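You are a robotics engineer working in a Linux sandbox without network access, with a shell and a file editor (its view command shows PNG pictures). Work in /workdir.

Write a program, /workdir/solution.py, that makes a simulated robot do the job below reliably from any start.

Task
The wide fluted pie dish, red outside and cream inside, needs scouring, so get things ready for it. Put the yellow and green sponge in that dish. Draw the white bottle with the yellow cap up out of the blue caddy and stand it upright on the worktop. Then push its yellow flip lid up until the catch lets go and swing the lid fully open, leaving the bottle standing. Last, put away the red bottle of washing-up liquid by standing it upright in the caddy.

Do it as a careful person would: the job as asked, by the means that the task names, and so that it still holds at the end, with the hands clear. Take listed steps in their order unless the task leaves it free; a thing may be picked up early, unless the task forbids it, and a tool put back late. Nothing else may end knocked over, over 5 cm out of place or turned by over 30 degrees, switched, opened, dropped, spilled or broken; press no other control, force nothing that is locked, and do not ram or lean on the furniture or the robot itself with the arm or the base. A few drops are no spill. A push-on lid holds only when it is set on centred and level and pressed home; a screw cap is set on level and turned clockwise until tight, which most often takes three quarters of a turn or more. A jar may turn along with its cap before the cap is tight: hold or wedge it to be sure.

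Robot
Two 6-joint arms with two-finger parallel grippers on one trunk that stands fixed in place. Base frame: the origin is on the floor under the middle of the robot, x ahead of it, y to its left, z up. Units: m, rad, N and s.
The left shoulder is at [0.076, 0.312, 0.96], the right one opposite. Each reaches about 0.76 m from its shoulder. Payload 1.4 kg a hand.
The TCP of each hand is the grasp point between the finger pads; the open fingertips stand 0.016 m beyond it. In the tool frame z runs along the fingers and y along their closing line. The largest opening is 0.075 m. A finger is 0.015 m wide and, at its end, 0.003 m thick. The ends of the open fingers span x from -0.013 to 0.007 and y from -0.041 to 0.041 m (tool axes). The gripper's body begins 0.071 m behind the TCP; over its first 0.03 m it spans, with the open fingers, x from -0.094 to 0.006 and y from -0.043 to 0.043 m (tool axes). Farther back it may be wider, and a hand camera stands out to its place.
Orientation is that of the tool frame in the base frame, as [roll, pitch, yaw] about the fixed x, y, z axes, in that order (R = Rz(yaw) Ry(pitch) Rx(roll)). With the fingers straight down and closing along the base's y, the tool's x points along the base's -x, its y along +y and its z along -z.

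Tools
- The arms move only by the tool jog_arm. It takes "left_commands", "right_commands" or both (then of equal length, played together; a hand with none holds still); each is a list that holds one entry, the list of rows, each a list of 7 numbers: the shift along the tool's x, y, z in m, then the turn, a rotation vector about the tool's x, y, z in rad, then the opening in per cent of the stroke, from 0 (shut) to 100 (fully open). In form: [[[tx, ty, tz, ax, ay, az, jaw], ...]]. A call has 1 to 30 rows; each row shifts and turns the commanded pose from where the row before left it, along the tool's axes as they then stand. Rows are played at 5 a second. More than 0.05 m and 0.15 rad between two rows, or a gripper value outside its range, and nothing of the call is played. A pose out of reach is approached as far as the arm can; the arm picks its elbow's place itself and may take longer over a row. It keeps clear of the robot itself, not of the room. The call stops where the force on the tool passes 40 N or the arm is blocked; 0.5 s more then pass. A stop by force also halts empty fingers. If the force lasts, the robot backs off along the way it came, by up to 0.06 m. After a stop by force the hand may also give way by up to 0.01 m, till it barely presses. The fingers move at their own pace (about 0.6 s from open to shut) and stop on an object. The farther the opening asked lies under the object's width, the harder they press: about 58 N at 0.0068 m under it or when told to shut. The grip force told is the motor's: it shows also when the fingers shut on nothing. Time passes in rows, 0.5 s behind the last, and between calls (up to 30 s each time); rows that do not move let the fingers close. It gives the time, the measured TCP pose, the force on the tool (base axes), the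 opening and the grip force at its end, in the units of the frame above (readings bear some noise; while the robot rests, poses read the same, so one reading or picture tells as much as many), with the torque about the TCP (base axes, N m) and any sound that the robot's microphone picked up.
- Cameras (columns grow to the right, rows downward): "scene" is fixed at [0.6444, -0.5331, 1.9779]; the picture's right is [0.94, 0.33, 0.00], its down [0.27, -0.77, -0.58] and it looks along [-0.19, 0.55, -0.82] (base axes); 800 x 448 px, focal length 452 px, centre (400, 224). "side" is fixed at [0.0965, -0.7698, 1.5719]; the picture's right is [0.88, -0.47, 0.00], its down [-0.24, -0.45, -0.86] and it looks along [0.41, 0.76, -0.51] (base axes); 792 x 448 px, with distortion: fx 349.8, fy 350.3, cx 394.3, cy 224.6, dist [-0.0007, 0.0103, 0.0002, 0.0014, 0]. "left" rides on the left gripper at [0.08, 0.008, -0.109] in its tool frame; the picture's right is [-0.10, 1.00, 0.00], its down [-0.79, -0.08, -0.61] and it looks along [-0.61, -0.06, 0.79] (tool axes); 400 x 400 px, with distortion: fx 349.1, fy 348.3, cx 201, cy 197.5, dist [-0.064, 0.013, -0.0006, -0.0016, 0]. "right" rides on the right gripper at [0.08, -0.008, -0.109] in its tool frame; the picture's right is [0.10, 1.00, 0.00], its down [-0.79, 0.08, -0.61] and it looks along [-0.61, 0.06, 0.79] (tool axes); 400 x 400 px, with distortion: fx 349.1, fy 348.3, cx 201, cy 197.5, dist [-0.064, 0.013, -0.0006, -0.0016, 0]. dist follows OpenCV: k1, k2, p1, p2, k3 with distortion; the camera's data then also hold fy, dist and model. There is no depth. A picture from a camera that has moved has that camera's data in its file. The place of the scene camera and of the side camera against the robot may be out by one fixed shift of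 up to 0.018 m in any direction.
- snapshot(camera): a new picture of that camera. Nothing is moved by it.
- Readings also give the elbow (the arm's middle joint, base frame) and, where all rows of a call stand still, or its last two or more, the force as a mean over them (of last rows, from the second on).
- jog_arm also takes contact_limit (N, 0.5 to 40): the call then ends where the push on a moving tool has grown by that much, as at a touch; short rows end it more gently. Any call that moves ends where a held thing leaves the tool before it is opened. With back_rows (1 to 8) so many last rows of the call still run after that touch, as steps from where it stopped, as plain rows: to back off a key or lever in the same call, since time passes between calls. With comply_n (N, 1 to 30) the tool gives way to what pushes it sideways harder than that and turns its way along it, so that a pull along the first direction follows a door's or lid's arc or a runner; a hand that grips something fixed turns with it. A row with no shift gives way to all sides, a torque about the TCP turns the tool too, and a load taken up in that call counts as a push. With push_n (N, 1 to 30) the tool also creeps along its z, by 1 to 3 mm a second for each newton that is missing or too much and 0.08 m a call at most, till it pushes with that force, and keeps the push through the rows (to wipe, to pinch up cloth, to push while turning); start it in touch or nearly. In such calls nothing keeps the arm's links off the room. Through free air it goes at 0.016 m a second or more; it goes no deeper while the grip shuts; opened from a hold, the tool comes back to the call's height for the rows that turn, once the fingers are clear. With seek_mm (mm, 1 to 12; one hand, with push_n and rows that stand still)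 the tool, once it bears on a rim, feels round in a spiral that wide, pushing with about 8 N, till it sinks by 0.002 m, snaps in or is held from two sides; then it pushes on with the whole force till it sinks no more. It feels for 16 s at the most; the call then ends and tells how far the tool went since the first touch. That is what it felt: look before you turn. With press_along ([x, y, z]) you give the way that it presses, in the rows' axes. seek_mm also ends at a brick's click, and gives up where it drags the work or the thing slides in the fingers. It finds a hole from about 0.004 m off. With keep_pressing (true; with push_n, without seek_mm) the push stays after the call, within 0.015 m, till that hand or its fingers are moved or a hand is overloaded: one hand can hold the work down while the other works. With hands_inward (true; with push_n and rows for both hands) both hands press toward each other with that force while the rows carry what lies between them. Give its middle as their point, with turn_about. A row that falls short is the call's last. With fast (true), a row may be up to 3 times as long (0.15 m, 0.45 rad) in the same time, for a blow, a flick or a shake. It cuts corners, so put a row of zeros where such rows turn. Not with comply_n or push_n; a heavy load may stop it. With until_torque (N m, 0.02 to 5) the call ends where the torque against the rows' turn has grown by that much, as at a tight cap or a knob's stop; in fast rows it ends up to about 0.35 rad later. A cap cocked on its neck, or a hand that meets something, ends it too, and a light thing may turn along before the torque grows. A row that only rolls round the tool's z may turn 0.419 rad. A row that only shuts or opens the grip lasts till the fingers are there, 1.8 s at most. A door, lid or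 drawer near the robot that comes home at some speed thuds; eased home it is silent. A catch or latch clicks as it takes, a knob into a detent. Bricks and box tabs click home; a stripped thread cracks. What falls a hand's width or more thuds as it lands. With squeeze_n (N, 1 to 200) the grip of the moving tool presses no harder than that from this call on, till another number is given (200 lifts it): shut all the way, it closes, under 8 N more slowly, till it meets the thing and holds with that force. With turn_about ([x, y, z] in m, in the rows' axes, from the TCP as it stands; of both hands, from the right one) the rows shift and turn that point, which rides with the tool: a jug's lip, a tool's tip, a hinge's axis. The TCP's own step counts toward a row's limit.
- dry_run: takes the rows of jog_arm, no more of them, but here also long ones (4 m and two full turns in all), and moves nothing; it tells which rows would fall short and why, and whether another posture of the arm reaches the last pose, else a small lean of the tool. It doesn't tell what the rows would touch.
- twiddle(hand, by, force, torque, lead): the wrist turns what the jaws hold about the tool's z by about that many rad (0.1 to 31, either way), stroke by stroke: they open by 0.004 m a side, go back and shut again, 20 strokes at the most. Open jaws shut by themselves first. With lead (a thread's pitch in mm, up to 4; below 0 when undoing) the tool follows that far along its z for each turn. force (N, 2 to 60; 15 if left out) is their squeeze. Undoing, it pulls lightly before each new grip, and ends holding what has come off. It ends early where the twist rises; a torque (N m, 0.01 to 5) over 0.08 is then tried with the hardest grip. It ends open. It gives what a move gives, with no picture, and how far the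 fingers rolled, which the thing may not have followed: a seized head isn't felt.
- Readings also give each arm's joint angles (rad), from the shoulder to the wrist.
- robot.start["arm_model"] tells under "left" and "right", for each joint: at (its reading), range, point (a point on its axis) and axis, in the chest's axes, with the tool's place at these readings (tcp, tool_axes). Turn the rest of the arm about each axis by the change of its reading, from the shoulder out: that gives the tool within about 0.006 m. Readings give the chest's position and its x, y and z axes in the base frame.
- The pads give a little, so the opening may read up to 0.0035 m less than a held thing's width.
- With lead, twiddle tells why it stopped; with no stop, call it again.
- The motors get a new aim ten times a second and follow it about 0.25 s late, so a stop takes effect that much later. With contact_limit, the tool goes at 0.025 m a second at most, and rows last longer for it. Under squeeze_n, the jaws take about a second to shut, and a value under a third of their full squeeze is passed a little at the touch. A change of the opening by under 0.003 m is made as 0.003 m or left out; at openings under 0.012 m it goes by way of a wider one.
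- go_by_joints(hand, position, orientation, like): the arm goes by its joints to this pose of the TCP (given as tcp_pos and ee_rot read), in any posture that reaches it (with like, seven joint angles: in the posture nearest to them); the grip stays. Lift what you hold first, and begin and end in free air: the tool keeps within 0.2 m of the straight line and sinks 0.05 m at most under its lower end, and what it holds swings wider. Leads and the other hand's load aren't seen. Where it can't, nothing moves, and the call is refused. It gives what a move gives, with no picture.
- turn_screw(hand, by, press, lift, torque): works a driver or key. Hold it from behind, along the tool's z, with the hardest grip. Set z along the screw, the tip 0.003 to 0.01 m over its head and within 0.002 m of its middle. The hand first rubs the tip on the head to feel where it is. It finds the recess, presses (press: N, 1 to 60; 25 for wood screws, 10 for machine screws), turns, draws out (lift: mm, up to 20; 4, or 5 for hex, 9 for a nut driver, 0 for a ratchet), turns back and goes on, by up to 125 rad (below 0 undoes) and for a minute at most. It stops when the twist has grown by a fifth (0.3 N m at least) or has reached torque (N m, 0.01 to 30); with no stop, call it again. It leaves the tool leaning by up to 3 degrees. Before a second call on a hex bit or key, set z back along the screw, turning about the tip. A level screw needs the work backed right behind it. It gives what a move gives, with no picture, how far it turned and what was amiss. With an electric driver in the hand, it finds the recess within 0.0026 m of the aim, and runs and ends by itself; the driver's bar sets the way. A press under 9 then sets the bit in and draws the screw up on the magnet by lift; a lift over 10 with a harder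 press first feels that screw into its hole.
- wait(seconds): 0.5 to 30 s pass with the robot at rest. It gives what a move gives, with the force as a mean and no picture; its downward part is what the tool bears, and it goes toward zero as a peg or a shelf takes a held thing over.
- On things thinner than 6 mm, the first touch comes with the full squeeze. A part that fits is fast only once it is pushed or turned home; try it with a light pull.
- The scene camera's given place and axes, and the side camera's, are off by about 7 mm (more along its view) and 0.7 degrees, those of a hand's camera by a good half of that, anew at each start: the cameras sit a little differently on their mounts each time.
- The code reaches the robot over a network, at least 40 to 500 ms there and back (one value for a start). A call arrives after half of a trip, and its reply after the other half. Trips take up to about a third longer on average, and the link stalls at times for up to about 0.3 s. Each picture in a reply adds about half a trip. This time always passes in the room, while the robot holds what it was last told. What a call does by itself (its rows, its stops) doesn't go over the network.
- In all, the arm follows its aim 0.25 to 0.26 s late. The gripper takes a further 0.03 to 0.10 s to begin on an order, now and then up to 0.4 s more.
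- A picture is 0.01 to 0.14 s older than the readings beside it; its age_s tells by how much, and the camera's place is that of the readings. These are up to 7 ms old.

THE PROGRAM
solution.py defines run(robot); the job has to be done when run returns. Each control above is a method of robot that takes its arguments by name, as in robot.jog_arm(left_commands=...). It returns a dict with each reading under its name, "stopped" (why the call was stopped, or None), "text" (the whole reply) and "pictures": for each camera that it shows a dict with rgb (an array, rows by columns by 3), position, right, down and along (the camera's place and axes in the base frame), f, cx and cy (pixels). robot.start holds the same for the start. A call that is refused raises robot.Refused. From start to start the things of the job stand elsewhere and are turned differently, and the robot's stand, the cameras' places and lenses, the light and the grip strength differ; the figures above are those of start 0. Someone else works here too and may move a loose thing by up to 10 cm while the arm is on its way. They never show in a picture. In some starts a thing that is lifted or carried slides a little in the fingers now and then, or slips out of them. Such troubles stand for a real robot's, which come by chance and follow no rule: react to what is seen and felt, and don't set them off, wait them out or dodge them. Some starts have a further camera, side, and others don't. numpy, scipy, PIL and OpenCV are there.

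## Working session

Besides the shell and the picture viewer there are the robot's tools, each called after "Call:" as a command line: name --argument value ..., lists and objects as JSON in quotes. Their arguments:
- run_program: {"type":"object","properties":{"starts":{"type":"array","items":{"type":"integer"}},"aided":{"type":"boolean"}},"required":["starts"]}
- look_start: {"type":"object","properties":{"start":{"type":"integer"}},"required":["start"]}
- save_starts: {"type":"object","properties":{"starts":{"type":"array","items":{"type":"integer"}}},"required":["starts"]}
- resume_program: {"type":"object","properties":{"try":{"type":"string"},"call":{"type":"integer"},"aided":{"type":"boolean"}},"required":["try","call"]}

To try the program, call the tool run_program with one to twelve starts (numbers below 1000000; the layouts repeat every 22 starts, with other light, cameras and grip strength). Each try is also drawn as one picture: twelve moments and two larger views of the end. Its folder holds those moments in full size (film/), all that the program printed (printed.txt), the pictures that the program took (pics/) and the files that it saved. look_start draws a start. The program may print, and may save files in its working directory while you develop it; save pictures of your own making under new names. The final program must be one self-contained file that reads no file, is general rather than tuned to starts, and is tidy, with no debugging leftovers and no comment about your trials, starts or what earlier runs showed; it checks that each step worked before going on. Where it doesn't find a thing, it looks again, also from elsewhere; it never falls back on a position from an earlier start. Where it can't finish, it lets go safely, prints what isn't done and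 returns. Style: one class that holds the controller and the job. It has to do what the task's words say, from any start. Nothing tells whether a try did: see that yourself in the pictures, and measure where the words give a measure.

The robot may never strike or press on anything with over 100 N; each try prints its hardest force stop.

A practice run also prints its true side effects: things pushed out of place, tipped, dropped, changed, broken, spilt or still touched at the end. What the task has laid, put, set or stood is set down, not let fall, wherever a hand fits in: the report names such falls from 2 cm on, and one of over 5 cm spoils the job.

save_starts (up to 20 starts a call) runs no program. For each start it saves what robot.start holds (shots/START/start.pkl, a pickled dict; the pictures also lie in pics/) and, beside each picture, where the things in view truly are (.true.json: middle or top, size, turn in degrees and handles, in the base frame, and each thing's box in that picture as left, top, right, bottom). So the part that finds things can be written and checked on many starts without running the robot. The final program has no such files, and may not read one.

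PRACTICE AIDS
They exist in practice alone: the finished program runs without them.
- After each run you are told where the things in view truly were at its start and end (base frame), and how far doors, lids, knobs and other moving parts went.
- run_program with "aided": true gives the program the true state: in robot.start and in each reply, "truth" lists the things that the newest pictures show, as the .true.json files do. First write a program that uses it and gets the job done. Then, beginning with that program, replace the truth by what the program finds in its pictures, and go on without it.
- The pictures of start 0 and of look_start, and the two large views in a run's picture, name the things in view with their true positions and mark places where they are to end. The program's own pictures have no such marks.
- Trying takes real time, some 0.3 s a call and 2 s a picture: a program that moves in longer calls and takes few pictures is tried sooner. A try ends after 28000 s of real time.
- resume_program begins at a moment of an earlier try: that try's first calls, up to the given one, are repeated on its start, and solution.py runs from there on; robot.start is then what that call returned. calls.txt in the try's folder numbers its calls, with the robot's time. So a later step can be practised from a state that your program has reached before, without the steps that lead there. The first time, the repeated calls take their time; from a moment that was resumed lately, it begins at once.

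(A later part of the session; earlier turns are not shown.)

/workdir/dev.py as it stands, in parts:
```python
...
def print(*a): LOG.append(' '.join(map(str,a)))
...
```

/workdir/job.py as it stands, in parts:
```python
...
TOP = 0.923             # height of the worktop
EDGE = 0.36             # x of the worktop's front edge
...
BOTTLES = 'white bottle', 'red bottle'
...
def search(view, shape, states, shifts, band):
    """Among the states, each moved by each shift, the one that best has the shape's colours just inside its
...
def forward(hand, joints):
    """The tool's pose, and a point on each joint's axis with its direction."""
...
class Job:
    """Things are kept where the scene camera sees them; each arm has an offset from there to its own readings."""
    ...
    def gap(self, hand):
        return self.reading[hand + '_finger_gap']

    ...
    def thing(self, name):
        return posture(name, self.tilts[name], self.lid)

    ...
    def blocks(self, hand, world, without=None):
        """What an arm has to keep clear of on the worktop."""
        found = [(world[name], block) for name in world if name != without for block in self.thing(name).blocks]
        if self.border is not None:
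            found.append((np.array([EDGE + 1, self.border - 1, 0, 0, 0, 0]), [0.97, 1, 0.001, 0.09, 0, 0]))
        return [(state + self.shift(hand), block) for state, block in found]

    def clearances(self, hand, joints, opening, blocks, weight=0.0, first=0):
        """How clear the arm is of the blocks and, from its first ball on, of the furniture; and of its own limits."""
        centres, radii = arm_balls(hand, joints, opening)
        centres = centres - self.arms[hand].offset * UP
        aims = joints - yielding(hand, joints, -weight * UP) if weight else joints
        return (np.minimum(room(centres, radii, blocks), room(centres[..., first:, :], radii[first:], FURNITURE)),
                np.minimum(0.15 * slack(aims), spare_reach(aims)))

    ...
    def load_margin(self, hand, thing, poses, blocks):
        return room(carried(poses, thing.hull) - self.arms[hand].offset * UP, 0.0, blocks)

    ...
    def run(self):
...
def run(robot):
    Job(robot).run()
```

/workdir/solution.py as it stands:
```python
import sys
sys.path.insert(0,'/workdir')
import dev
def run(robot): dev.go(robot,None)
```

Call:
run_program --starts '[136,65,64,71,30,106,70,79]' --aided true

```text
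start 136: the program ran to its end; ended at 397 s after 165 calls; force stops 0; side effects: none; picture: runs/065_start136/film.png
truly, at the start (base frame, m): sponge middle [0.447, 0.02, 0.939]; pie dish middle [0.672, -0.093, 0.945], turned -162.0 degrees; cream cleaner middle [0.493, 0.2, 1.03], turned -90.0 degrees; main worktop top [0.74, -0.11, 0.923], turned -90.0 degrees; cream cleaner flip lid middle [0.493, 0.2, 1.137], turned to -0.0 degrees (shut 0.0, open 150.0); washing-up liquid middle [0.417, -0.193, 1.035], turned -167.0 degrees; carry caddy middle [0.552, 0.29, 1.028], turned -90.0 degrees; grey-blue bowl middle [0.502, -0.5, 0.965], turned -90.0 degrees
truly, at the end (base frame, m): sponge middle [0.657, -0.096, 0.946]; pie dish middle [0.672, -0.093, 0.945], turned -162.0 degrees; cream cleaner middle [0.452, -0.044, 1.026], turned -62.0 degrees; main worktop top [0.74, -0.11, 0.923], turned -90.0 degrees; cream cleaner flip lid middle [0.487, -0.026, 1.137], turned to 150.0 degrees (shut 0.0, open 150.0); washing-up liquid middle [0.47, 0.311, 1.039], turned -115.0 degrees; carry caddy middle [0.552, 0.29, 1.028], turned -90.0 degrees; grey-blue bowl middle [0.502, -0.5, 0.965], turned -90.0 degrees
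truly, parts that move: cream cleaner flip lid turns from 0 (shut) to 150 (open) degrees: -0 at the start, -0 to 150 on the way, 150 at the end; cutlery drawer slides from 0 (shut) to 420 (open) mm: 0 at the start, 0 to 0 on the way, 0 at the end; front lid clip turns from 0 (shut) to 90 (open) degrees: 0 at the start, 0 to 0 on the way, 0 at the end; right lid clip turns from 0 (shut) to 90 (open) degrees: 0 at the start, 0 to 0 on the way, 0 at the end; left lid clip turns from 0 (shut) to 90 (open) degrees: 0 at the start, 0 to 0 on the way, 0 at the end; back lid clip turns from 0 (shut) to 90 (open) degrees: 0 at the start, 0 to 0 on the way, 0 at the end
Next: put the sponge in the dish
Next: put the sponge in the dish
Next: stand the white bottle on the worktop
  !!stopped 63 stopped (left hand): the held thing left the tool; the commanded pose is now the measured one
Trouble: the left arm stopped: stopped (left hand): the held thing left the tool; the commanded pose is now the measured one
Next: stand the white bottle on the worktop
Next: open the flip lid
Next: stand the red bottle in the caddy
The job is done.

start 65: the program ran to its end; ended at 330 s after 123 calls; force stops 0; side effects: none; picture: runs/065_start65/film.png
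truly, at the start (base frame, m): sponge middle [0.41, -0.056, 0.939]; pie dish middle [0.653, -0.323, 0.945], turned 85.0 degrees; cream cleaner middle [0.541, 0.094, 1.03], turned -90.0 degrees; cream cleaner flip lid middle [0.541, 0.094, 1.137], turned to -0.0 degrees (shut 0.0, open 150.0); washing-up liquid middle [0.46, -0.254, 1.035], turned 61.0 degrees; carry caddy middle [0.6, 0.184, 1.028], turned -90.0 degrees; cutlery drawer middle [0.575, 0.299, 0.718], slid to 0.0 (shut 0.0, open 0.42); grey-blue bowl middle [0.55, -0.606, 0.965], turned -90.0 degrees; left crockery cupboard door middle [0.409, -0.276, 0.462], turned to 0.0 degrees (shut 0.0, open 100.0)
truly, at the end (base frame, m): sponge middle [0.644, -0.327, 0.946]; pie dish middle [0.653, -0.323, 0.945], turned 85.0 degrees; cream cleaner middle [0.445, -0.079, 1.026], turned -65.0 degrees; main worktop top [0.74, -0.26, 0.923], turned -90.0 degrees; cream cleaner flip lid middle [0.481, -0.063, 1.137], turned to 150.0 degrees (shut 0.0, open 150.0); washing-up liquid middle [0.521, 0.184, 1.039], turned 102.0 degrees; carry caddy middle [0.6, 0.184, 1.028], turned -90.0 degrees
truly, parts that move: cream cleaner flip lid turns from 0 (shut) to 150 (open) degrees: -0 at the start, -0 to 150 on the way, 150 at the end; cutlery drawer slides from 0 (shut) to 420 (open) mm: 0 at the start, 0 to 0 on the way, 0 at the end; left crockery cupboard door turns from 0 (shut) to 100 (open) degrees: 0 at the start, 0 to 0 on the way, 0 at the end; front lid clip turns from 0 (shut) to 90 (open) degrees: 0 at the start, 0 to 0 on the way, 0 at the end; right lid clip turns from 0 (shut) to 90 (open) degrees: 0 at the start, 0 to 0 on the way, 0 at the end; left lid clip turns from 0 (shut) to 90 (open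) degrees: 0 at the start, 0 to 0 on the way, 0 at the end; back lid clip turns from 0 (shut) to 90 (open) degrees: 0 at the start, 0 to 0 on the way, 0 at the end
[9] look_for sponge
Next: put the sponge in the dish
Next: stand the white bottle on the worktop
Next: open the flip lid
Next: stand the red bottle in the caddy
The job is done.

start 64: the program ran to its end; ended at 270 s after 119 calls; force stops 0; side effects: none; picture: runs/065_start64/film.png
truly, at the start (base frame, m): sponge middle [0.427, 0.017, 0.939]; pie dish middle [0.709, -0.003, 0.945], turned 84.0 degrees; cream cleaner middle [0.475, 0.25, 1.03], turned -90.0 degrees; main worktop top [0.74, -0.06, 0.923], turned -90.0 degrees; cream cleaner flip lid middle [0.475, 0.25, 1.137], turned to -0.0 degrees (shut 0.0, open 150.0); washing-up liquid middle [0.43, -0.205, 1.035], turned -150.0 degrees; carry caddy middle [0.534, 0.34, 1.028], turned -90.0 degrees; grey-blue bowl middle [0.484, -0.45, 0.965], turned -90.0 degrees; kitchen scale middle [0.709, -0.44, 0.932], turned -90.0 degrees
truly, at the end (base frame, m): sponge middle [0.699, -0.001, 0.946]; pie dish middle [0.709, -0.003, 0.945], turned 84.0 degrees; cream cleaner middle [0.426, -0.002, 1.026], turned -53.0 degrees; main worktop top [0.74, -0.06, 0.923], turned -90.0 degrees; cream cleaner flip lid middle [0.458, 0.022, 1.137], turned to 150.0 degrees (shut 0.0, open 150.0); washing-up liquid middle [0.46, 0.345, 1.039], turned -100.0 degrees; carry caddy middle [0.534, 0.34, 1.028], turned -90.0 degrees; grey-blue bowl middle [0.484, -0.45, 0.965], turned -90.0 degrees
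truly, parts that move: cream cleaner flip lid turns from 0 (shut) to 150 (open) degrees: -0 at the start, -0 to 150 on the way, 150 at the end; cutlery drawer slides from 0 (shut) to 420 (open) mm: 0 at the start, 0 to 0 on the way, 0 at the end; front lid clip turns from 0 (shut) to 90 (open) degrees: 0 at the start, 0 to 0 on the way, 0 at the end; left lid clip turns from 0 (shut) to 90 (open) degrees: 0 at the start, 0 to 0 on the way, 0 at the end; right lid clip turns from 0 (shut) to 90 (open) degrees: 0 at the start, 0 to 0 on the way, 0 at the end; back lid clip turns from 0 (shut) to 90 (open) degrees: 0 at the start, 0 to 0 on the way, 0 at the end
Next: put the sponge in the dish
Trouble: the left camera does not show the sponge where it should be
Next: stand the white bottle on the worktop
Next: open the flip lid
Next: stand the red bottle in the caddy
The job is done.

start 71: the program ran to its end; ended at 300 s after 147 calls; force stops 0; side effects: none; picture: runs/065_start71/film.png
truly, at the start (base frame, m): sponge middle [0.414, -0.078, 0.939]; pie dish middle [0.684, -0.297, 0.945], turned 107.0 degrees; cream cleaner middle [0.541, 0.134, 1.03], turned -90.0 degrees; main worktop top [0.74, -0.16, 0.923], turned -90.0 degrees; cream cleaner flip lid middle [0.541, 0.134, 1.137], turned to -0.0 degrees (shut 0.0, open 150.0); washing-up liquid middle [0.429, -0.289, 1.035], turned 172.0 degrees; carry caddy middle [0.6, 0.224, 1.028], turned -90.0 degrees; grey-blue bowl middle [0.55, -0.566, 0.965], turned -90.0 degrees; cutlery drawer middle [0.575, 0.399, 0.718], slid to 0.0 (shut 0.0, open 0.42)
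truly, at the end (base frame, m): sponge middle [0.688, -0.313, 0.946]; pie dish middle [0.684, -0.297, 0.945], turned 107.0 degrees; cream cleaner middle [0.454, -0.111, 1.026], turned -78.0 degrees; main worktop top [0.74, -0.16, 0.923], turned -90.0 degrees; cream cleaner flip lid middle [0.493, -0.103, 1.137], turned to 150.0 degrees (shut 0.0, open 150.0); washing-up liquid middle [0.524, 0.235, 1.039], turned -114.0 degrees; carry caddy middle [0.6, 0.224, 1.028], turned -90.0 degrees; grey-blue bowl middle [0.55, -0.566, 0.965], turned -90.0 degrees
truly, parts that move: cream cleaner flip lid turns from 0 (shut) to 150 (open) degrees: -0 at the start, -0 to 150 on the way, 150 at the end; cutlery drawer slides from 0 (shut) to 420 (open) mm: 0 at the start, 0 to 0 on the way, 0 at the end; front lid clip turns from 0 (shut) to 90 (open) degrees: 0 at the start, 0 to 0 on the way, 0 at the end; left lid clip turns from 0 (shut) to 90 (open) degrees: 0 at the start, 0 to 0 on the way, 0 at the end; right lid clip turns from 0 (shut) to 90 (open) degrees: 0 at the start, 0 to 0 on the way, 0 at the end; back lid clip turns from 0 (shut) to 90 (open) degrees: 0 at the start, 0 to 0 on the way, 0 at the end
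Next: put the sponge in the dish
Next: put the sponge in the dish
Next: stand the white bottle on the worktop
Next: open the flip lid
Next: stand the red bottle in the caddy
The job is done.

start 30: the program ran to its end; ended at 353 s after 163 calls; force stops 0; side effects: none; picture: runs/065_start30/film.png
truly, at the start (base frame, m): sponge middle [0.438, -0.108, 0.939]; pie dish middle [0.666, -0.339, 0.945], turned -97.0 degrees; cream cleaner middle [0.541, 0.075, 1.03], turned -90.0 degrees; main worktop top [0.74, -0.21, 0.923], turned -90.0 degrees; cream cleaner flip lid middle [0.541, 0.075, 1.137], turned to -0.0 degrees (shut 0.0, open 150.0); washing-up liquid middle [0.427, -0.231, 1.035], turned 68.0 degrees; carry caddy middle [0.6, 0.165, 1.028], turned -90.0 degrees; cutlery drawer middle [0.575, 0.349, 0.718], slid to 0.0 (shut 0.0, open 0.42); grey-blue bowl middle [0.55, -0.625, 0.965], turned -90.0 degrees
truly, at the end (base frame, m): sponge middle [0.666, -0.334, 0.946]; pie dish middle [0.666, -0.339, 0.945], turned -97.0 degrees; cream cleaner middle [0.442, -0.118, 1.026], turned -64.0 degrees; main worktop top [0.74, -0.21, 0.923], turned -90.0 degrees; cream cleaner flip lid middle [0.478, -0.101, 1.137], turned to 150.0 degrees (shut 0.0, open 150.0); washing-up liquid middle [0.528, 0.104, 1.039], turned 103.0 degrees; carry caddy middle [0.6, 0.165, 1.028], turned -90.0 degrees
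truly, parts that move: cream cleaner flip lid turns from 0 (shut) to 150 (open) degrees: -0 at the start, -0 to 150 on the way, 150 at the end; cutlery drawer slides from 0 (shut) to 420 (open) mm: 0 at the start, 0 to 0 on the way, 0 at the end; front lid clip turns from 0 (shut) to 90 (open) degrees: 0 at the start, 0 to 0 on the way, 0 at the end; right lid clip turns from 0 (shut) to 90 (open) degrees: 0 at the start, 0 to 0 on the way, 0 at the end; left lid clip turns from 0 (shut) to 90 (open) degrees: 0 at the start, 0 to 0 on the way, 0 at the end; back lid clip turns from 0 (shut) to 90 (open) degrees: 0 at the start, 0 to 0 on the way, 0 at the end
Next: put the sponge in the dish
Next: stand the white bottle on the worktop
  !!stopped 39 stopped (right hand): the held thing left the tool; the commanded pose is now the measured one
Trouble: the right arm stopped: stopped (right hand): the held thing left the tool; the commanded pose is now the measured one
Next: stand the white bottle on the worktop
Next: stand the white bottle on the worktop
Next: open the flip lid
Next: stand the red bottle in the caddy
The job is done.

start 106: the program ran to its end; ended at 317 s after 144 calls; force stops 0; side effects: none; picture: runs/065_start106/film.png
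truly, at the start (base frame, m): sponge middle [0.421, -0.024, 0.939]; pie dish middle [0.682, -0.205, 0.945], turned 90.0 degrees; cream cleaner middle [0.541, 0.204, 1.03], turned -90.0 degrees; main worktop top [0.74, -0.06, 0.923], turned -90.0 degrees; cream cleaner flip lid middle [0.541, 0.204, 1.137], turned to -0.0 degrees (shut 0.0, open 150.0); washing-up liquid middle [0.416, -0.158, 1.035], turned -121.0 degrees; carry caddy middle [0.6, 0.294, 1.028], turned -90.0 degrees; grey-blue bowl middle [0.55, -0.496, 0.965], turned -90.0 degrees; cutlery drawer middle [0.575, 0.499, 0.718], slid to 0.0 (shut 0.0, open 0.42)
truly, at the end (base frame, m): sponge middle [0.661, -0.21, 0.946]; pie dish middle [0.682, -0.205, 0.945], turned 90.0 degrees; cream cleaner middle [0.432, -0.113, 1.026], turned -81.0 degrees; main worktop top [0.74, -0.06, 0.923], turned -90.0 degrees; cream cleaner flip lid middle [0.471, -0.107, 1.137], turned to 150.0 degrees (shut 0.0, open 150.0); washing-up liquid middle [0.542, 0.295, 1.039], turned -94.0 degrees; carry caddy middle [0.6, 0.294, 1.028], turned -90.0 degrees; grey-blue bowl middle [0.55, -0.496, 0.965], turned -90.0 degrees
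truly, parts that move: cream cleaner flip lid turns from 0 (shut) to 150 (open) degrees: -0 at the start, -0 to 150 on the way, 150 at the end; cutlery drawer slides from 0 (shut) to 420 (open) mm: 0 at the start, 0 to 0 on the way, 0 at the end; front lid clip turns from 0 (shut) to 90 (open) degrees: 0 at the start, 0 to 0 on the way, 0 at the end; right lid clip turns from 0 (shut) to 90 (open) degrees: 0 at the start, 0 to 0 on the way, 0 at the end; left lid clip turns from 0 (shut) to 90 (open) degrees: 0 at the start, 0 to 0 on the way, 0 at the end
Next: put the sponge in the dish
Next: put the sponge in the dish
Next: stand the white bottle on the worktop
Next: open the flip lid
Next: stand the red bottle in the caddy
The job is done.

start 70: the program ran to its end; ended at 610 s after 214 calls; force stops 0; side effects: washing up liquid tipped; washing up liquid on the floor; washing up liquid was dropped, not set down; picture: runs/065_start70/film.png
truly, at the start (base frame, m): sponge middle [0.447, 0.02, 0.939]; pie dish middle [0.672, -0.093, 0.945], turned -162.0 degrees; cream cleaner middle [0.493, 0.2, 1.03], turned -90.0 degrees; main worktop top [0.74, -0.11, 0.923], turned -90.0 degrees; cream cleaner flip lid middle [0.493, 0.2, 1.137], turned to -0.0 degrees (shut 0.0, open 150.0); washing-up liquid middle [0.417, -0.193, 1.035], turned -167.0 degrees; carry caddy middle [0.552, 0.29, 1.028], turned -90.0 degrees; grey-blue bowl middle [0.502, -0.5, 0.965], turned -90.0 degrees
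truly, at the end (base frame, m): sponge middle [0.661, -0.083, 0.946]; pie dish middle [0.672, -0.093, 0.945], turned -162.0 degrees; cream cleaner middle [0.453, -0.032, 1.026], turned -60.0 degrees; main worktop top [0.74, -0.11, 0.923], turned -90.0 degrees; cream cleaner flip lid middle [0.487, -0.012, 1.137], turned to 150.0 degrees (shut 0.0, open 150.0); washing-up liquid middle [0.359, -0.035, 0.025], turned -176.0 degrees; carry caddy middle [0.552, 0.29, 1.028], turned -90.0 degrees; grey-blue bowl middle [0.502, -0.5, 0.965], turned -90.0 degrees
truly, parts that move: cream cleaner flip lid turns from 0 (shut) to 150 (open) degrees: -0 at the start, -0 to 150 on the way, 150 at the end; cutlery drawer slides from 0 (shut) to 420 (open) mm: 0 at the start, 0 to 0 on the way, 0 at the end; front lid clip turns from 0 (shut) to 90 (open) degrees: 0 at the start, 0 to 0 on the way, 0 at the end; right lid clip turns from 0 (shut) to 90 (open) degrees: 0 at the start, 0 to 0 on the way, 0 at the end; left lid clip turns from 0 (shut) to 90 (open) degrees: 0 at the start, 0 to 0 on the way, 0 at the end; back lid clip turns from 0 (shut) to 90 (open) degrees: 0 at the start, 0 to 0 on the way, 0 at the end
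[9] look_for sponge
Next: put the sponge in the dish
Next: put the sponge in the dish
Next: stand the white bottle on the worktop
Next: open the flip lid
Next: stand the red bottle in the caddy
  !!stopped 134 stopped (left hand): the held thing left the tool; the commanded pose is now the measured one
Trouble: the left arm stopped: stopped (left hand): the held thing left the tool; the commanded pose is now the measured one
[143] look_for red bottle
Trouble: the red bottle is nowhere to be seen
[167] look_for red bottle
Trouble: the red bottle is nowhere to be seen
[191] look_for red bottle
Trouble: the red bottle is nowhere to be seen
Not done: stand the red bottle in the caddy

start 79: the program ran to its end; ended at 278 s after 125 calls; force stops 0; side effects: none; picture: runs/065_start79/film.png
truly, at the start (base frame, m): sponge middle [0.485, -0.076, 0.939]; pie dish middle [0.698, -0.294, 0.945], turned 81.0 degrees; cream cleaner middle [0.541, 0.107, 1.03], turned -90.0 degrees; main worktop top [0.74, -0.16, 0.923], turned -90.0 degrees; cream cleaner flip lid middle [0.541, 0.107, 1.137], turned to -0.0 degrees (shut 0.0, open 150.0); washing-up liquid middle [0.461, -0.272, 1.035], turned -152.0 degrees; carry caddy middle [0.6, 0.197, 1.028], turned -90.0 degrees; cutlery drawer middle [0.575, 0.399, 0.718], slid to 0.0 (shut 0.0, open 0.42); grey-blue bowl middle [0.55, -0.593, 0.965], turned -90.0 degrees
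truly, at the end (base frame, m): sponge middle [0.699, -0.291, 0.946]; pie dish middle [0.698, -0.294, 0.945], turned 81.0 degrees; cream cleaner middle [0.459, -0.066, 1.026], turned -65.0 degrees; main worktop top [0.74, -0.16, 0.923], turned -90.0 degrees; cream cleaner flip lid middle [0.495, -0.049, 1.137], turned to 150.0 degrees (shut 0.0, open 150.0); washing-up liquid middle [0.542, 0.179, 1.039], turned -104.0 degrees; carry caddy middle [0.6, 0.197, 1.028], turned -90.0 degrees; grey-blue bowl middle [0.55, -0.593, 0.965], turned -90.0 degrees
truly, parts that move: cream cleaner flip lid turns from 0 (shut) to 150 (open) degrees: -0 at the start, -0 to 150 on the way, 150 at the end; cutlery drawer slides from 0 (shut) to 420 (open) mm: 0 at the start, 0 to 0 on the way, 0 at the end; front lid clip turns from 0 (shut) to 90 (open) degrees: 0 at the start, 0 to 0 on the way, 0 at the end; right lid clip turns from 0 (shut) to 90 (open) degrees: 0 at the start, 0 to 0 on the way, 0 at the end; back lid clip turns from 0 (shut) to 90 (open) degrees: 0 at the start, 0 to 0 on the way, 0 at the end; left lid clip turns from 0 (shut) to 90 (open) degrees: 0 at the start, 0 to 0 on the way, 0 at the end
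Next: put the sponge in the dish
Next: stand the white bottle on the worktop
Next: open the flip lid
Next: stand the red bottle in the caddy
Trouble: a pose is out of reach of the left arm
Trouble: a pose is out of reach of the left arm
The job is done.
```

```bash
cd /workdir && cp solution_v56.py solution.py && awk '/Next: stand the red/,/look_for red/' runs/065_start70/log.txt | cut -c1-250; echo ======; awk '/Next: stand the red/,0' runs/065_start79/log.txt | grep -v TRUE | cut -c1-200
```

```text
Next: stand the red bottle in the caddy
  plan (('red bottle', 'left', 'caddy'),) [-1.098 -0.001  0.     0.    -0.    -0.065  0.     0.     0.232] margin 25 cost 0.93
[124] 338.5 L pick_up>close_in>travel>swing p=(382,-174,1142) hp=-63,-0 e=(-0,-2,2) 0.6d aim=(-0,-1,-7) w=0.0 gap=75.0
[125] survey 0 unsure [] w(0.453,-0.041,0.923,-63)(-0,-9) r(0.440,-0.267,0.923,165)(-2,-15) c(0.552,0.281,0.923,-90)(-0,-9) d(0.676,-0.099,0.923,-90)(4,-6) s(0.663,-0.096,0.931,-165)(2,-13)
      TRUE d(0.672,-0.093,0.923,-162) c(0.552,0.290,0.923,-90) w(0.453,-0.032,0.923,-60) r(0.442,-0.252,0.923,161) s(0.661,-0.083,0.930,-168) tilts [] lid 150.0
[126] sight L red bottle (0.425,-0.251,0.949,163) reach 0.06 lean [-2.  -1.5] sup 0.39  offset (-14,16,26) vs true (-17,1,26) 2
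[127] 342.9 L pick_up>close_in>line p=(405,-211,1145) hp=-63,-0 e=(-1,1,-0) 0.2d aim=(0,-3,-5) w=0.0 gap=75.0
[128] sight L red bottle (0.428,-0.251,0.947,156) reach 0.025 lean [-1.9 -3.7] sup 0.33  offset (-12,16,24) vs true (-14,1,24) -5
[129] 347.0 L pick_up>close_in>line p=(429,-252,1144) hp=-63,-0 e=(0,1,1) 0.2d aim=(-1,-3,-5) w=0.0 gap=75.0
[130] 348.8 L jaws (0, 200) gap=30.2 force=52.1 e=(1,1,1)
[131] 349.9 L pick_up>line p=(426,-250,1178) hp=-63,-1 e=(-2,3,9) 1.0d aim=(-3,0,55) w=5.0 gap=30.0
[132] 351.1 L pick_up>line p=(429,-254,1179) hp=-63,1 e=(0,-1,-9) 1.3d aim=(-6,4,67) w=4.8 gap=30.0
  follow off 0 offset (-12,16,24)
[133] survey 0 unsure ['red bottle'] w(0.453,-0.041,0.923,-63)(-0,-9) r(0.437,-0.265,0.923,156)(-3,-11) c(0.552,0.281,0.923,-90)(-0,-9) d(0.676,-0.099,0.923,-90)(4,-6) s(0.663,-0.096,0.931,-165)(2,-13)
      TRUE d(0.672,-0.093,0.923,-162) c(0.552,0.290,0.923,-90) w(0.453,-0.032,0.923,-60) r(0.440,-0.254,0.952,163) s(0.661,-0.083,0.930,-168) tilts [('washi', 1)] lid 150.0
  replan (('red bottle', 'left', 'caddy'),) [ 0.199 -0.041  0.     0.    -0.    -0.064  0.001  0.     0.208] margin 25 cost 0.79
  !!stopped 134 stopped (left hand): the held thing left the tool; the commanded pose is now the measured one
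  !! 135 heard thud
[135] 356.4 L set_down>travel>swing p=(358,-153,1312) hp=-62,-3 e=(-0,-0,-0) 0.1d aim=(0,0,0) w=4.8 gap=0.0
Trouble: the left arm stopped: stopped (left hand): the held thing left the tool; the commanded pose is now the measured one
[137] 358.8 R jaws (0.075,) gap=74.8 force=0.1 e=(0,0,-0)
[138] 360.1 R recover>let_go>park>travel>swing p=(258,-300,1111) hp=0,30 e=(-2,-0,1) 0.3d aim=(1,1,-2) w=0.0 gap=74.8
[140] 362.9 L jaws (0.075,) gap=75.0 force=0.1 e=(-0,0,0)
[141] 365.6 L recover>let_go>draw_back>line p=(316,-72,1307) hp=-61,-2 e=(0,1,-1) 0.2d aim=(-1,3,3) w=0.0 gap=75.0
[142] 369.6 L recover>let_go>park>travel>swing p=(258,300,1112) hp=1,30 e=(-2,1,2) 0.6d aim=(-1,2,-5) w=0.0 gap=75.0
[143] survey 0 unsure ['red bottle'] w(0.453,-0.041,0.923,-63)(-0,-9) r(0.356,-0.184,0.923,157)(-3,-149) c(0.552,0.281,0.923,-90)(-0,-9) d(0.676,-0.099,0.923,-90)(4,-6) s(0.663,-0.096,0.931,-165)(2,-13)
      TRUE d(0.672,-0.093,0.923,-162) c(0.552,0.290,0.923,-90) w(0.453,-0.032,0.923,-60) r(0.359,-0.035,-0.002,-176) s(0.661,-0.083,0.930,-168) tilts [('washi', 90)] lid 150.0
[143] look_for red bottle
======
Next: stand the red bottle in the caddy
  plan (('red bottle', 'left', 'caddy'),) [-0.869 -0.099  0.     0.    -0.    -0.066  0.001  0.    -0.028] margin 17 cost 1.15
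[94] 229.1 L pick_up>close_in>travel>swing p=(397,-195,1140) hp=-50,-6 e=(6,2,2) 0.2d aim=(1,3,-9) w=0.0 gap=75.0
[95] survey 0 unsure [] w(0.469,-0.066,0.923,-65)(10,0) r(0.471,-0.267,0.923,-148)(10,5) c(0.611,0.188,0.923,-90)(11,-9) d(0.707,-0.292,0.923,-90)(9,2) s(0.711,-0.291,0.931,-158)(12,-0)
[96] sight L red bottle (0.451,-0.269,0.965,-150) reach 0.06 lean [-5.1 -0.8] sup 0.64  offset (-20,-2,35) vs true (-10,3,42) 2
[97] 233.2 L pick_up>close_in>line p=(424,-235,1161) hp=-50,-6 e=(0,2,4) 0.8d aim=(4,-1,-6) w=0.0 gap=75.0
[98] sight L red bottle (0.455,-0.274,0.963,-151) reach 0.025 lean [-3.1  2.1] sup 0.49  offset (-16,-7,33) vs true (-6,-2,40) 1
[99] 236.2 L pick_up>close_in>line p=(426,-242,1157) hp=-49,-6 e=(-1,-0,2) 0.4d aim=(1,-2,-5) w=0.0 gap=75.0
[100] sight L red bottle (0.455,-0.279,0.967,-152) reach 0.025 lean [-4.  2.] sup 0.44  offset (-16,-12,35) vs true (-6,-7,44) 0
[101] 239.9 L pick_up>close_in>line p=(458,-278,1166) hp=-49,-6 e=(1,3,3) 0.5d aim=(3,-1,-7) w=0.0 gap=75.0
[102] 241.6 L jaws (0, 200) gap=27.7 force=50.9 e=(2,2,3)
[103] 242.7 L pick_up>line p=(458,-280,1193) hp=-49,-7 e=(1,1,5) 1.0d aim=(-9,9,63) w=5.0 gap=27.7
[103] 242.7 L pick_up>line p=(458,-280,1193) hp=-49,-7 e=(1,1,5) 1.0d aim=(-9,9,63) w=4.2 gap=27.7
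Trouble: a pose is out of reach of the left arm
[105] 244.9 R jaws (0.075,) gap=74.9 force=0.1 e=(0,-0,0)
[106] 246.0 R recover>let_go>park>travel>swing p=(263,-299,1105) hp=-0,31 e=(3,1,-5) 1.0d aim=(0,-0,-1) w=0.0 gap=74.9
[106] 246.0 L recover>line p=(457,-280,1192) hp=-49,-6 e=(1,1,3) 0.6d aim=(-8,9,65) w=4.2 gap=27.7
Trouble: a pose is out of reach of the left arm
  follow off 4 offset (-20,-13,35)
[107] survey 4 unsure ['red bottle'] w(0.469,-0.066,0.923,-65)(10,0) r(0.477,-0.267,0.923,-152)(16,6) c(0.611,0.188,0.923,-90)(11,-9) d(0.707,-0.292,0.923,-90)(9,2) s(0.711,-0.291,0.931,-158)(12,-0)
  replan (('red bottle', 'left', 'caddy'),) [ 0.379  0.001  0.     0.     0.    -0.066  0.001  0.    -0.002] margin 20 cost 0.73
[113] 255.8 L recover>set_down>travel>swing p=(532,177,1297) hp=0,-4 e=(4,3,-11) 1.8d aim=(-9,2,49) w=4.5 gap=13.3
  follow off 16 offset (-7,-4,35)
[114] survey 16 unsure ['red bottle'] w(0.469,-0.066,0.923,-65)(10,0) r(0.530,0.183,0.927,-102)(7,4) c(0.611,0.188,0.923,-90)(11,-9) d(0.707,-0.292,0.923,-90)(9,2) s(0.711,-0.291,0.931,-158)(12,-0)
  replan (('red bottle', 'left', 'caddy'),) [ 1.146  0.246  0.     0.    -0.    -0.066  0.001  0.    -0.002] margin 20 cost 0.73
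[115] 259.3 L recover>set_down>travel>swing p=(542,182,1307) hp=0,-5 e=(1,-1,-1) 0.3d aim=(-12,5,56) w=4.5 gap=13.2
  follow off 5 offset (-3,-1,35)
[116] survey 5 unsure ['red bottle'] w(0.469,-0.066,0.923,-65)(10,0) r(0.541,0.183,0.927,-102)(5,3) c(0.611,0.188,0.923,-90)(11,-9) d(0.707,-0.292,0.923,-90)(9,2) s(0.711,-0.291,0.931,-158)(12,-0)
[117] 261.3 L recover>set_down>line p=(546,182,1245) hp=0,-4 e=(5,-2,-13) 1.9d aim=(-16,7,67) w=4.5 gap=12.7
[118] 262.4 L recover>set_down>line p=(543,182,1186) hp=0,-6 e=(1,-1,2) 0.4d aim=(-9,4,52) w=4.5 gap=12.7
[119] 264.9 L recover>set_down>lower>line p=(540,186,1185) hp=1,-13 e=(-2,2,41) 7.5d aim=(1,-1,-13) w=4.5 gap=12.7
[120] 267.4 L recover>set_down>lower>line p=(543,182,1183) hp=-0,-5 e=(1,-1,-2) 0.6d aim=(-3,2,9) w=4.5 gap=12.7
[121] 269.1 L jaws (0.075,) gap=75.0 force=0.0 e=(1,-0,-1)
[122] 271.4 L recover>set_down>let_go>draw_back>line p=(453,182,1176) hp=0,-5 e=(1,-1,0) 0.3d aim=(-3,1,-2) w=0.0 gap=75.0
[123] sight L red bottle (0.530,0.178,0.953,-102) reach 0.025 lean [-4.  -1.4] sup 0.58  offset (-12,-4,26) vs true (-12,-1,26) 2
[124] 277.8 L recover>set_down>let_go>park>travel>swing p=(258,300,1114) hp=-0,29 e=(-2,-0,4) 0.9d aim=(-1,0,2) w=0.0 gap=75.0
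[125] survey 12 unsure [] w(0.469,-0.066,0.923,-65)(10,0) r(0.550,0.174,0.927,-101)(8,-5) c(0.611,0.188,0.923,-90)(11,-9) d(0.707,-0.292,0.923,-90)(9,2) s(0.711,-0.291,0.931,-158)(12,-0)
The job is done.
```

View /workdir/runs/065_start70/film.png

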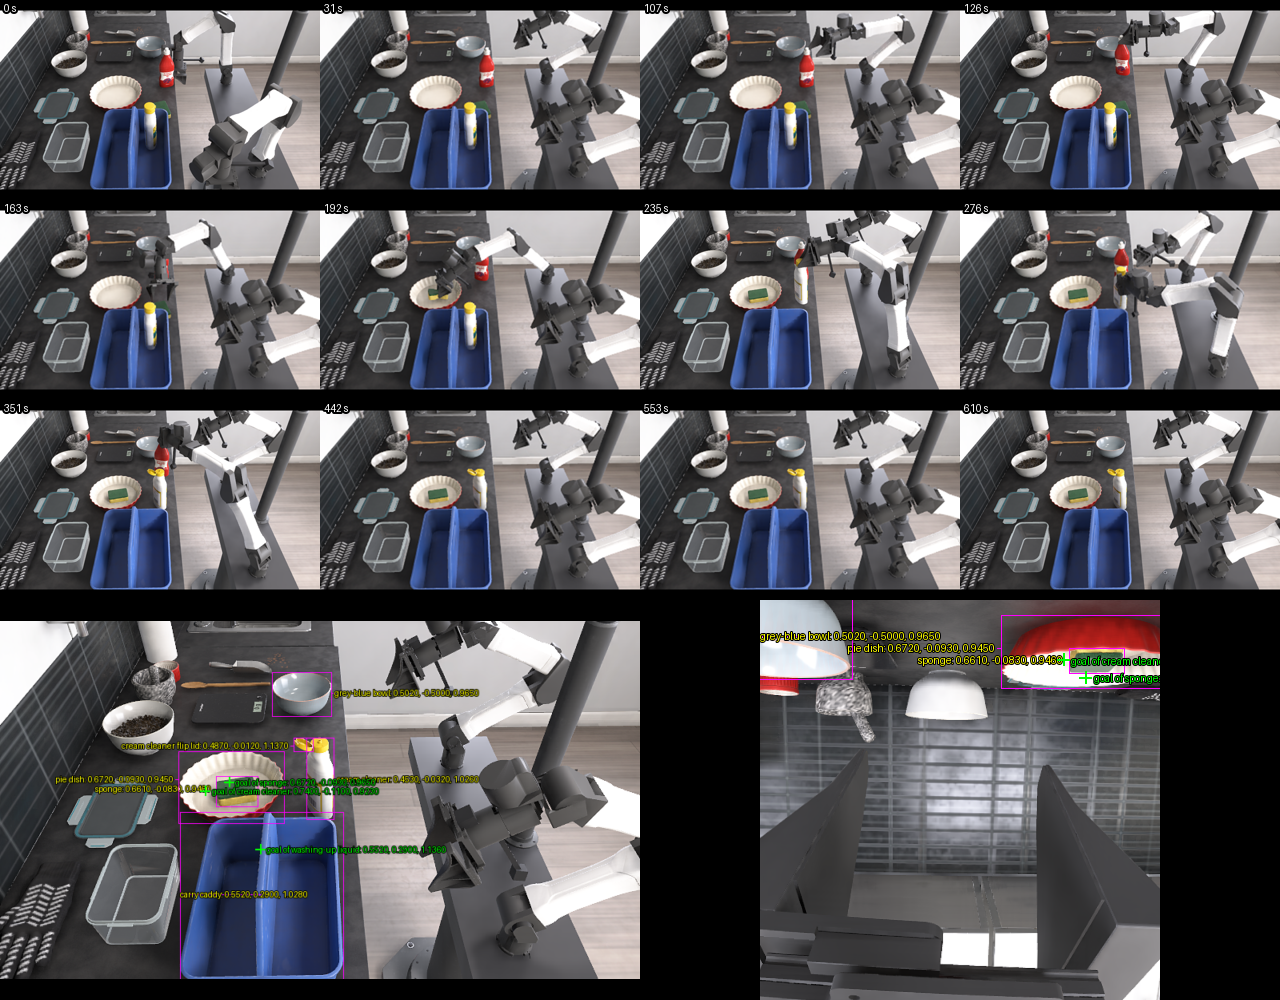

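```bash
cd /workdir && cat > tools/falls.py <<'E'
import glob,re
for f in sorted(glob.glob('runs/0*/log.txt')):
    L=open(f).read().split('\n')
    for i,l in enumerate(L):
        if 'held thing left' in l and '!!stopped' in l:
            plan=[x for x in L[:i] if 'plan ((' in x]
            if not plan: continue
            leg=re.search(r"\(\('(\w+)[^']*', '(\w+)', '(\w+)'",plan[-1]).groups()
            if leg[0]=='sponge': continue
            nxt=next((x for x in L[i:] if ' p=(' in x),''); t=next((x for x in L[i:] if 'TRUE' in x),'')
            print(f[5:18],leg,re.search(r' [LR] (\S+ p=\S+)',nxt).group(1) if nxt else '',re.search(leg[0][0]+r'\(\S+',t.split('TRUE')[-1]).group(0) if t and re.search(' '+leg[0][0]+r'\(\S+',t) else '',re.search(r'tilts (.*) lid',t).group(1) if t else '')
E
python3 tools/falls.py; cat tools/mock3.py
```

```text
033_start14/l ('white', 'left', 'worktop') pick_up>line p=(546,99,1210) w(0.547,0.098,0.927,-92) []
033_start18/l ('white', 'left', 'worktop') pick_up>line p=(549,202,1196) w(0.542,0.204,0.927,-91) []
033_start18/l ('white', 'left', 'worktop') pick_up>line p=(549,201,1198) w(0.535,0.204,0.927,-91) []
033_start18/l ('white', 'left', 'worktop') pick_up>line p=(543,202,1192) w(0.538,0.204,0.927,-95) []
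035_start28/l ('white', 'left', 'worktop') pick_up>line p=(551,105,1200) w(0.542,0.103,0.927,-87) [('pestl', 60)]
035_start28/l ('white', 'left', 'worktop') pick_up>line p=(553,104,1264) w(0.539,0.108,0.927,-83) [('pestl', 60)]
035_start29/l ('red', 'right', 'worktop') pick_up>line p=(560,-259,1167) r(0.549,-0.261,0.923,86) []
035_start30/l ('red', 'right', 'worktop') pick_up>line p=(439,-222,1173) r(0.418,-0.228,0.923,67) []
035_start30/l ('red', 'right', 'worktop') pick_up>line p=(443,-217,1185) r(0.410,-0.229,0.923,67) []
038_start41/l ('red', 'right', 'worktop') pick_up>line p=(474,-176,1194) r(0.468,-0.176,0.923,-93) []
047_start63/l ('red', 'right', 'worktop') pick_up>line p=(471,-177,1194) r(0.463,-0.178,0.923,-90) []
048_start64/l ('red', 'left', 'caddy') pick_up>line p=(424,-193,1228) r(0.425,-0.203,0.923,-151) []
048_start64/l ('red', 'left', 'caddy') pick_up>line p=(429,-202,1189) r(0.429,-0.196,0.923,-154) []
048_start65/l ('red', 'right', 'caddy') set_down>travel>swing p=(594,-121,1265) r(0.709,-0.163,0.921,64) [('washi', 90)]
052_start108/ ('white', 'left', 'worktop') pick_up>line p=(482,248,1199) w(0.469,0.247,0.927,-89) []
055_start56/l ('white', 'left', 'worktop') pick_up>line p=(502,151,1215) w(0.501,0.152,0.927,-92) []
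055_start72/l ('white', 'left', 'worktop') pick_up>line p=(550,104,1209) w(0.539,0.104,0.927,-89) [('pestl', 60)]
064_start136/ ('red', 'right', 'worktop') pick_up>line p=(425,-194,1176) r(0.412,-0.194,0.923,-167) []
064_start136/ ('white', 'left', 'worktop') pick_up>line p=(486,196,1221) w(0.487,0.199,0.927,-89) []
065_start136/ ('white', 'left', 'worktop') pick_up>line p=(488,197,1224) w(0.497,0.194,0.927,-93) []
065_start30/l ('red', 'right', 'worktop') pick_up>line p=(439,-230,1182) r(0.423,-0.232,0.923,69) []
065_start70/l ('red', 'left', 'caddy') set_down>travel>swing p=(358,-153,1312) r(0.359,-0.035,-0.002,-176) [('washi', 90)]
from dims import *
import job
KEY=dict(white='white bottle',red='red bottle')
class R:
    class Refused(Exception): pass
class M(Job):
    def __init__(s,i,T=None,verbose=False):
        st,T0=load(i); r=R(); r.start=st; super().__init__(r); s.W={KEY.get(k,k):v.copy() for k,v in (T or T0).items()}; s.rows=0; s.calls=0; s.pics=0; s.tl=0.; s.verbose=verbose; s.worst=[]; s.out=[]
    def calibrate(s,h,p): return True
    def go(s,h,p): pass
    def jog(s,h,rows,**o): s.rows+=len(rows); s.calls+=1
    def play(s,h,goals,force=None):
        goals=np.atleast_2d(goals); a=s.arms[h]
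        if slack(goals).min()<-0.02: raise RuntimeError('out of reach')
        s.rows+=len(goals)+1; s.calls+=1; a.goal=goals[-1]; P=forward(h,a.goal)[0]; a.aim=P
        if force is not None and force[2]<-6.9: P=shifted(P,0.05*UP); s.tl=31*DEG
        s.reading[h+'_tcp_pos']=P[:3,3]; s.reading[h+'_ee_rot']=Rotation.from_matrix(P[:3,:3]).as_euler('xyz')
        if a.holds: s.W[a.holds]=state_of(P@np.linalg.inv(a.grip))
    def jaws(s,h,o,squeeze=200): s.reading[h+'_finger_gap']=o; s.calls+=1; s.rows+=3
    def shut_on(s,h,n,w,q): s.unsure.add(n); s.reading[h+'_finger_gap']=w
    def survey(s,at_rest=0):
        s.pics+=1; held={a.holds for a in s.arms.values()}
        for n in s.W:
            s.things[n]=s.W[n].copy()
            if n not in held: s.unsure.discard(n)
        return 0.0
    def sight(s,*a): s.pics+=1; s.lid=s.tl; return np.zeros(4)
    def swing_lid(s,t): super().swing_lid(t); s.tl=150*DEG
    def swing(s,h,*p,**k):
        a=s.arms[h]; c=np.array([a.goal,*p]); q=np.linspace(c[:-1],c[1:],30)
        if s.things:
            b=s.blocks(h,s.things,a.holds); m=s.margin(h,q,s.gap(h),b,a.model[12]).min()
            if a.holds: m=min(m,s.load_margin(h,s.thing(a.holds),forward(h,q)[0]@np.linalg.inv(a.grip),b).min())
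            s.out.append(f"{m*1e3:.0f}")
        super().swing(h,*p,**k)
    def best_plan(s,*a):
        p=super().best_plan(*a); s.out.append('|'+'+'.join(f'{n[0]}{h[0].upper()}{t[0]}' for n,h,t in p.legs)+f'({p.margin*1e3:.0f})'); return p
    def choose(s,rate,b):
        p=super().choose(rate,b)
        if len(b)==3: s.out.append(f'[h{p.choice[0]*1e3:.0f} p{p.choice[1]/DEG:.0f} s{p.choice[2]/DEG:.0f} m{p.margin*1e3:.0f} at {s.things["white bottle"][0]:.2f} yaw {s.things["white bottle"][3]/DEG:.0f}]')
        return p
    def open_lid(s): s.out.append('|lid'); super().open_lid()
def go(i,T=None):
    m=M(i,T); t=time.time()
    job.print=lambda *a:m.out.append('\n     !!'+' '.join(map(str,a))) if a[0] not in('Next:','The job is done.') else 0
    m.run(); print(i,f'{time.time()-t:.0f}s rows {m.rows} calls {m.calls} pics {m.pics}',*m.out,flush=True)
if __name__=='__main__':
    for i in range(int(sys.argv[1]),int(sys.argv[2])): go(i)
```

```bash
cd /workdir && cat > tools/mock6.py <<'E'
"""mock6.py LO HI: how bottles are carried"""
from mock3 import *
class C(M):
    def swing(s,h,*p,**k):
        a=s.arms[h]
        if a.holds in BOTTLES:
            c=np.array([a.goal,*p]); q=np.concatenate([np.linspace(u,v,30) for u,v in zip(c,c[1:])])
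            L=forward(h,q)[0]@np.linalg.inv(a.grip); P=L[:,:3,3]; ds=np.r_[0,np.linalg.norm(np.diff(P,axis=0),axis=1)]
            if ds.sum()>0.05:
                b=s.blocks(h,s.things,a.holds); m=min(s.clearances(h,q,s.gap(h),b,a.model[12])[0].min(),s.load_margin(h,s.thing(a.holds),L,b).min())
                s.out.append(f"\n   {a.holds[0]}{h[0].upper()} len {ds.sum():.2f} minx {P[:,0].min():.2f} edge {ds[P[:,0]<EDGE+0.03].sum():.2f} maxh {P[:,2].max()-TOP:.2f} high {ds[P[:,2]>TOP+0.08].sum():.2f} m {m*1e3:.0f}")
        Job.swing(s,h,*p,**k)
for i in range(int(sys.argv[1]),int(sys.argv[2])):
    m=C(i); job.print=lambda *a:m.out.append('\n     !!'+' '.join(map(str,a))) if a[0] not in('Next:','The job is done.') else 0
    m.run(); print(i,*[o.replace('\n  ',' |') for o in m.out if o.startswith('\n')],flush=True)
E
cd tools; export OMP_NUM_THREADS=1 OPENBLAS_NUM_THREADS=1; (timeout 560 python3 mock6.py 0 11 > /tmp/a.txt 2>&1 &  timeout 560 python3 mock6.py 11 22 > /tmp/b.txt 2>&1; wait); cat /tmp/a.txt /tmp/b.txt
```

```text
0  | wL len 0.49 minx 0.37 edge 0.25 maxh 0.25 high 0.44 m 31  | rR len 0.81 minx 0.27 edge 0.56 maxh 0.25 high 0.74 m 35
1  | wL len 0.43 minx 0.42 edge 0.00 maxh 0.24 high 0.39 m 31  | rL len 0.81 minx 0.23 edge 0.49 maxh 0.25 high 0.77 m 34
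2  | rR len 0.18 minx 0.42 edge 0.00 maxh 0.11 high 0.10 m 55  | wL len 0.46 minx 0.38 edge 0.04 maxh 0.25 high 0.42 m 31  | rR len 0.82 minx 0.36 edge 0.34 maxh 0.29 high 0.77 m 24
3  | rL len 0.40 minx 0.41 edge 0.00 maxh 0.16 high 0.31 m 67  | wL len 0.53 minx 0.39 edge 0.01 maxh 0.25 high 0.49 m 31  | rL len 0.55 minx 0.46 edge 0.00 maxh 0.21 high 0.50 m 32
4  | rR len 0.25 minx 0.42 edge 0.00 maxh 0.12 high 0.17 m 49  | wL len 0.53 minx 0.36 edge 0.07 maxh 0.23 high 0.49 m 31  | rR len 0.84 minx 0.36 edge 0.06 maxh 0.22 high 0.79 m 27
5  | rR len 0.36 minx 0.43 edge 0.00 maxh 0.14 high 0.29 m 78  | wL len 0.48 minx 0.39 edge 0.01 maxh 0.26 high 0.44 m 31  | rL len 0.54 minx 0.46 edge 0.00 maxh 0.26 high 0.49 m 27
6  | wL len 0.41 minx 0.41 edge 0.00 maxh 0.23 high 0.37 m 31  | rR len 0.68 minx 0.49 edge 0.00 maxh 0.23 high 0.64 m 37
7  | wL len 0.49 minx 0.43 edge 0.00 maxh 0.25 high 0.46 m 31  | rR len 0.70 minx 0.46 edge 0.00 maxh 0.25 high 0.67 m 33
8  | rR len 0.34 minx 0.43 edge 0.00 maxh 0.17 high 0.26 m 72  | wL len 0.41 minx 0.42 edge 0.00 maxh 0.23 high 0.37 m 31  | rR len 0.97 minx 0.34 edge 0.12 maxh 0.26 high 0.92 m 23
9  | wL len 0.46 minx 0.38 edge 0.03 maxh 0.23 high 0.42 m 31  | rR len 0.86 minx 0.44 edge 0.00 maxh 0.27 high 0.82 m 37
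10  | rR len 0.37 minx 0.43 edge 0.00 maxh 0.14 high 0.29 m 53  | wL len 0.47 minx 0.38 edge 0.03 maxh 0.25 high 0.43 m 31  | rR len 0.64 minx 0.46 edge 0.00 maxh 0.27 high 0.59 m 35
11  | wL len 0.42 minx 0.42 edge 0.00 maxh 0.24 high 0.39 m 31  | rR len 0.74 minx 0.50 edge 0.00 maxh 0.22 high 0.70 m 37
12  | wL len 0.47 minx 0.37 edge 0.18 maxh 0.23 high 0.42 m 31  | rL len 0.81 minx 0.23 edge 0.51 maxh 0.22 high 0.77 m 25
13  | wL len 0.44 minx 0.39 edge 0.00 maxh 0.23 high 0.40 m 31  | rR len 0.72 minx 0.46 edge 0.00 maxh 0.22 high 0.68 m 37
14  | rR len 0.36 minx 0.40 edge 0.00 maxh 0.15 high 0.28 m 70  | wL len 0.44 minx 0.39 edge 0.00 maxh 0.23 high 0.40 m 31  | rL len 0.51 minx 0.47 edge 0.00 maxh 0.26 high 0.46 m 26
15  | wR len 0.46 minx 0.39 edge 0.00 maxh 0.23 high 0.42 m 31  | rR len 0.85 minx 0.32 edge 0.50 maxh 0.30 high 0.82 m 34
16  | rR len 0.27 minx 0.43 edge 0.00 maxh 0.13 high 0.16 m 34  | wR len 0.59 minx 0.29 edge 0.34 maxh 0.23 high 0.54 m 31  | rL len 0.52 minx 0.41 edge 0.00 maxh 0.22 high 0.47 m 34
17  | wL len 0.50 minx 0.33 edge 0.18 maxh 0.25 high 0.46 m 31  | rR len 0.72 minx 0.29 edge 0.45 maxh 0.23 high 0.68 m 37
18  | rR len 0.36 minx 0.42 edge 0.00 maxh 0.14 high 0.28 m 53  | wL len 0.48 minx 0.41 edge 0.00 maxh 0.23 high 0.44 m 31  | rL len 0.52 minx 0.46 edge 0.00 maxh 0.22 high 0.47 m 34
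19  | rR len 0.38 minx 0.44 edge 0.00 maxh 0.15 high 0.30 m 37  | wL len 0.47 minx 0.36 edge 0.09 maxh 0.23 high 0.43 m 31  | rL len 0.61 minx 0.39 edge 0.00 maxh 0.25 high 0.55 m 34
20  | wL len 0.48 minx 0.35 edge 0.23 maxh 0.24 high 0.44 m 31  | rL len 0.80 minx 0.22 edge 0.59 maxh 0.21 high 0.75 m 34
21  | wL len 0.43 minx 0.38 edge 0.03 maxh 0.24 high 0.39 m 31  | rR len 0.80 minx 0.34 edge 0.46 maxh 0.29 high 0.77 m 37
```

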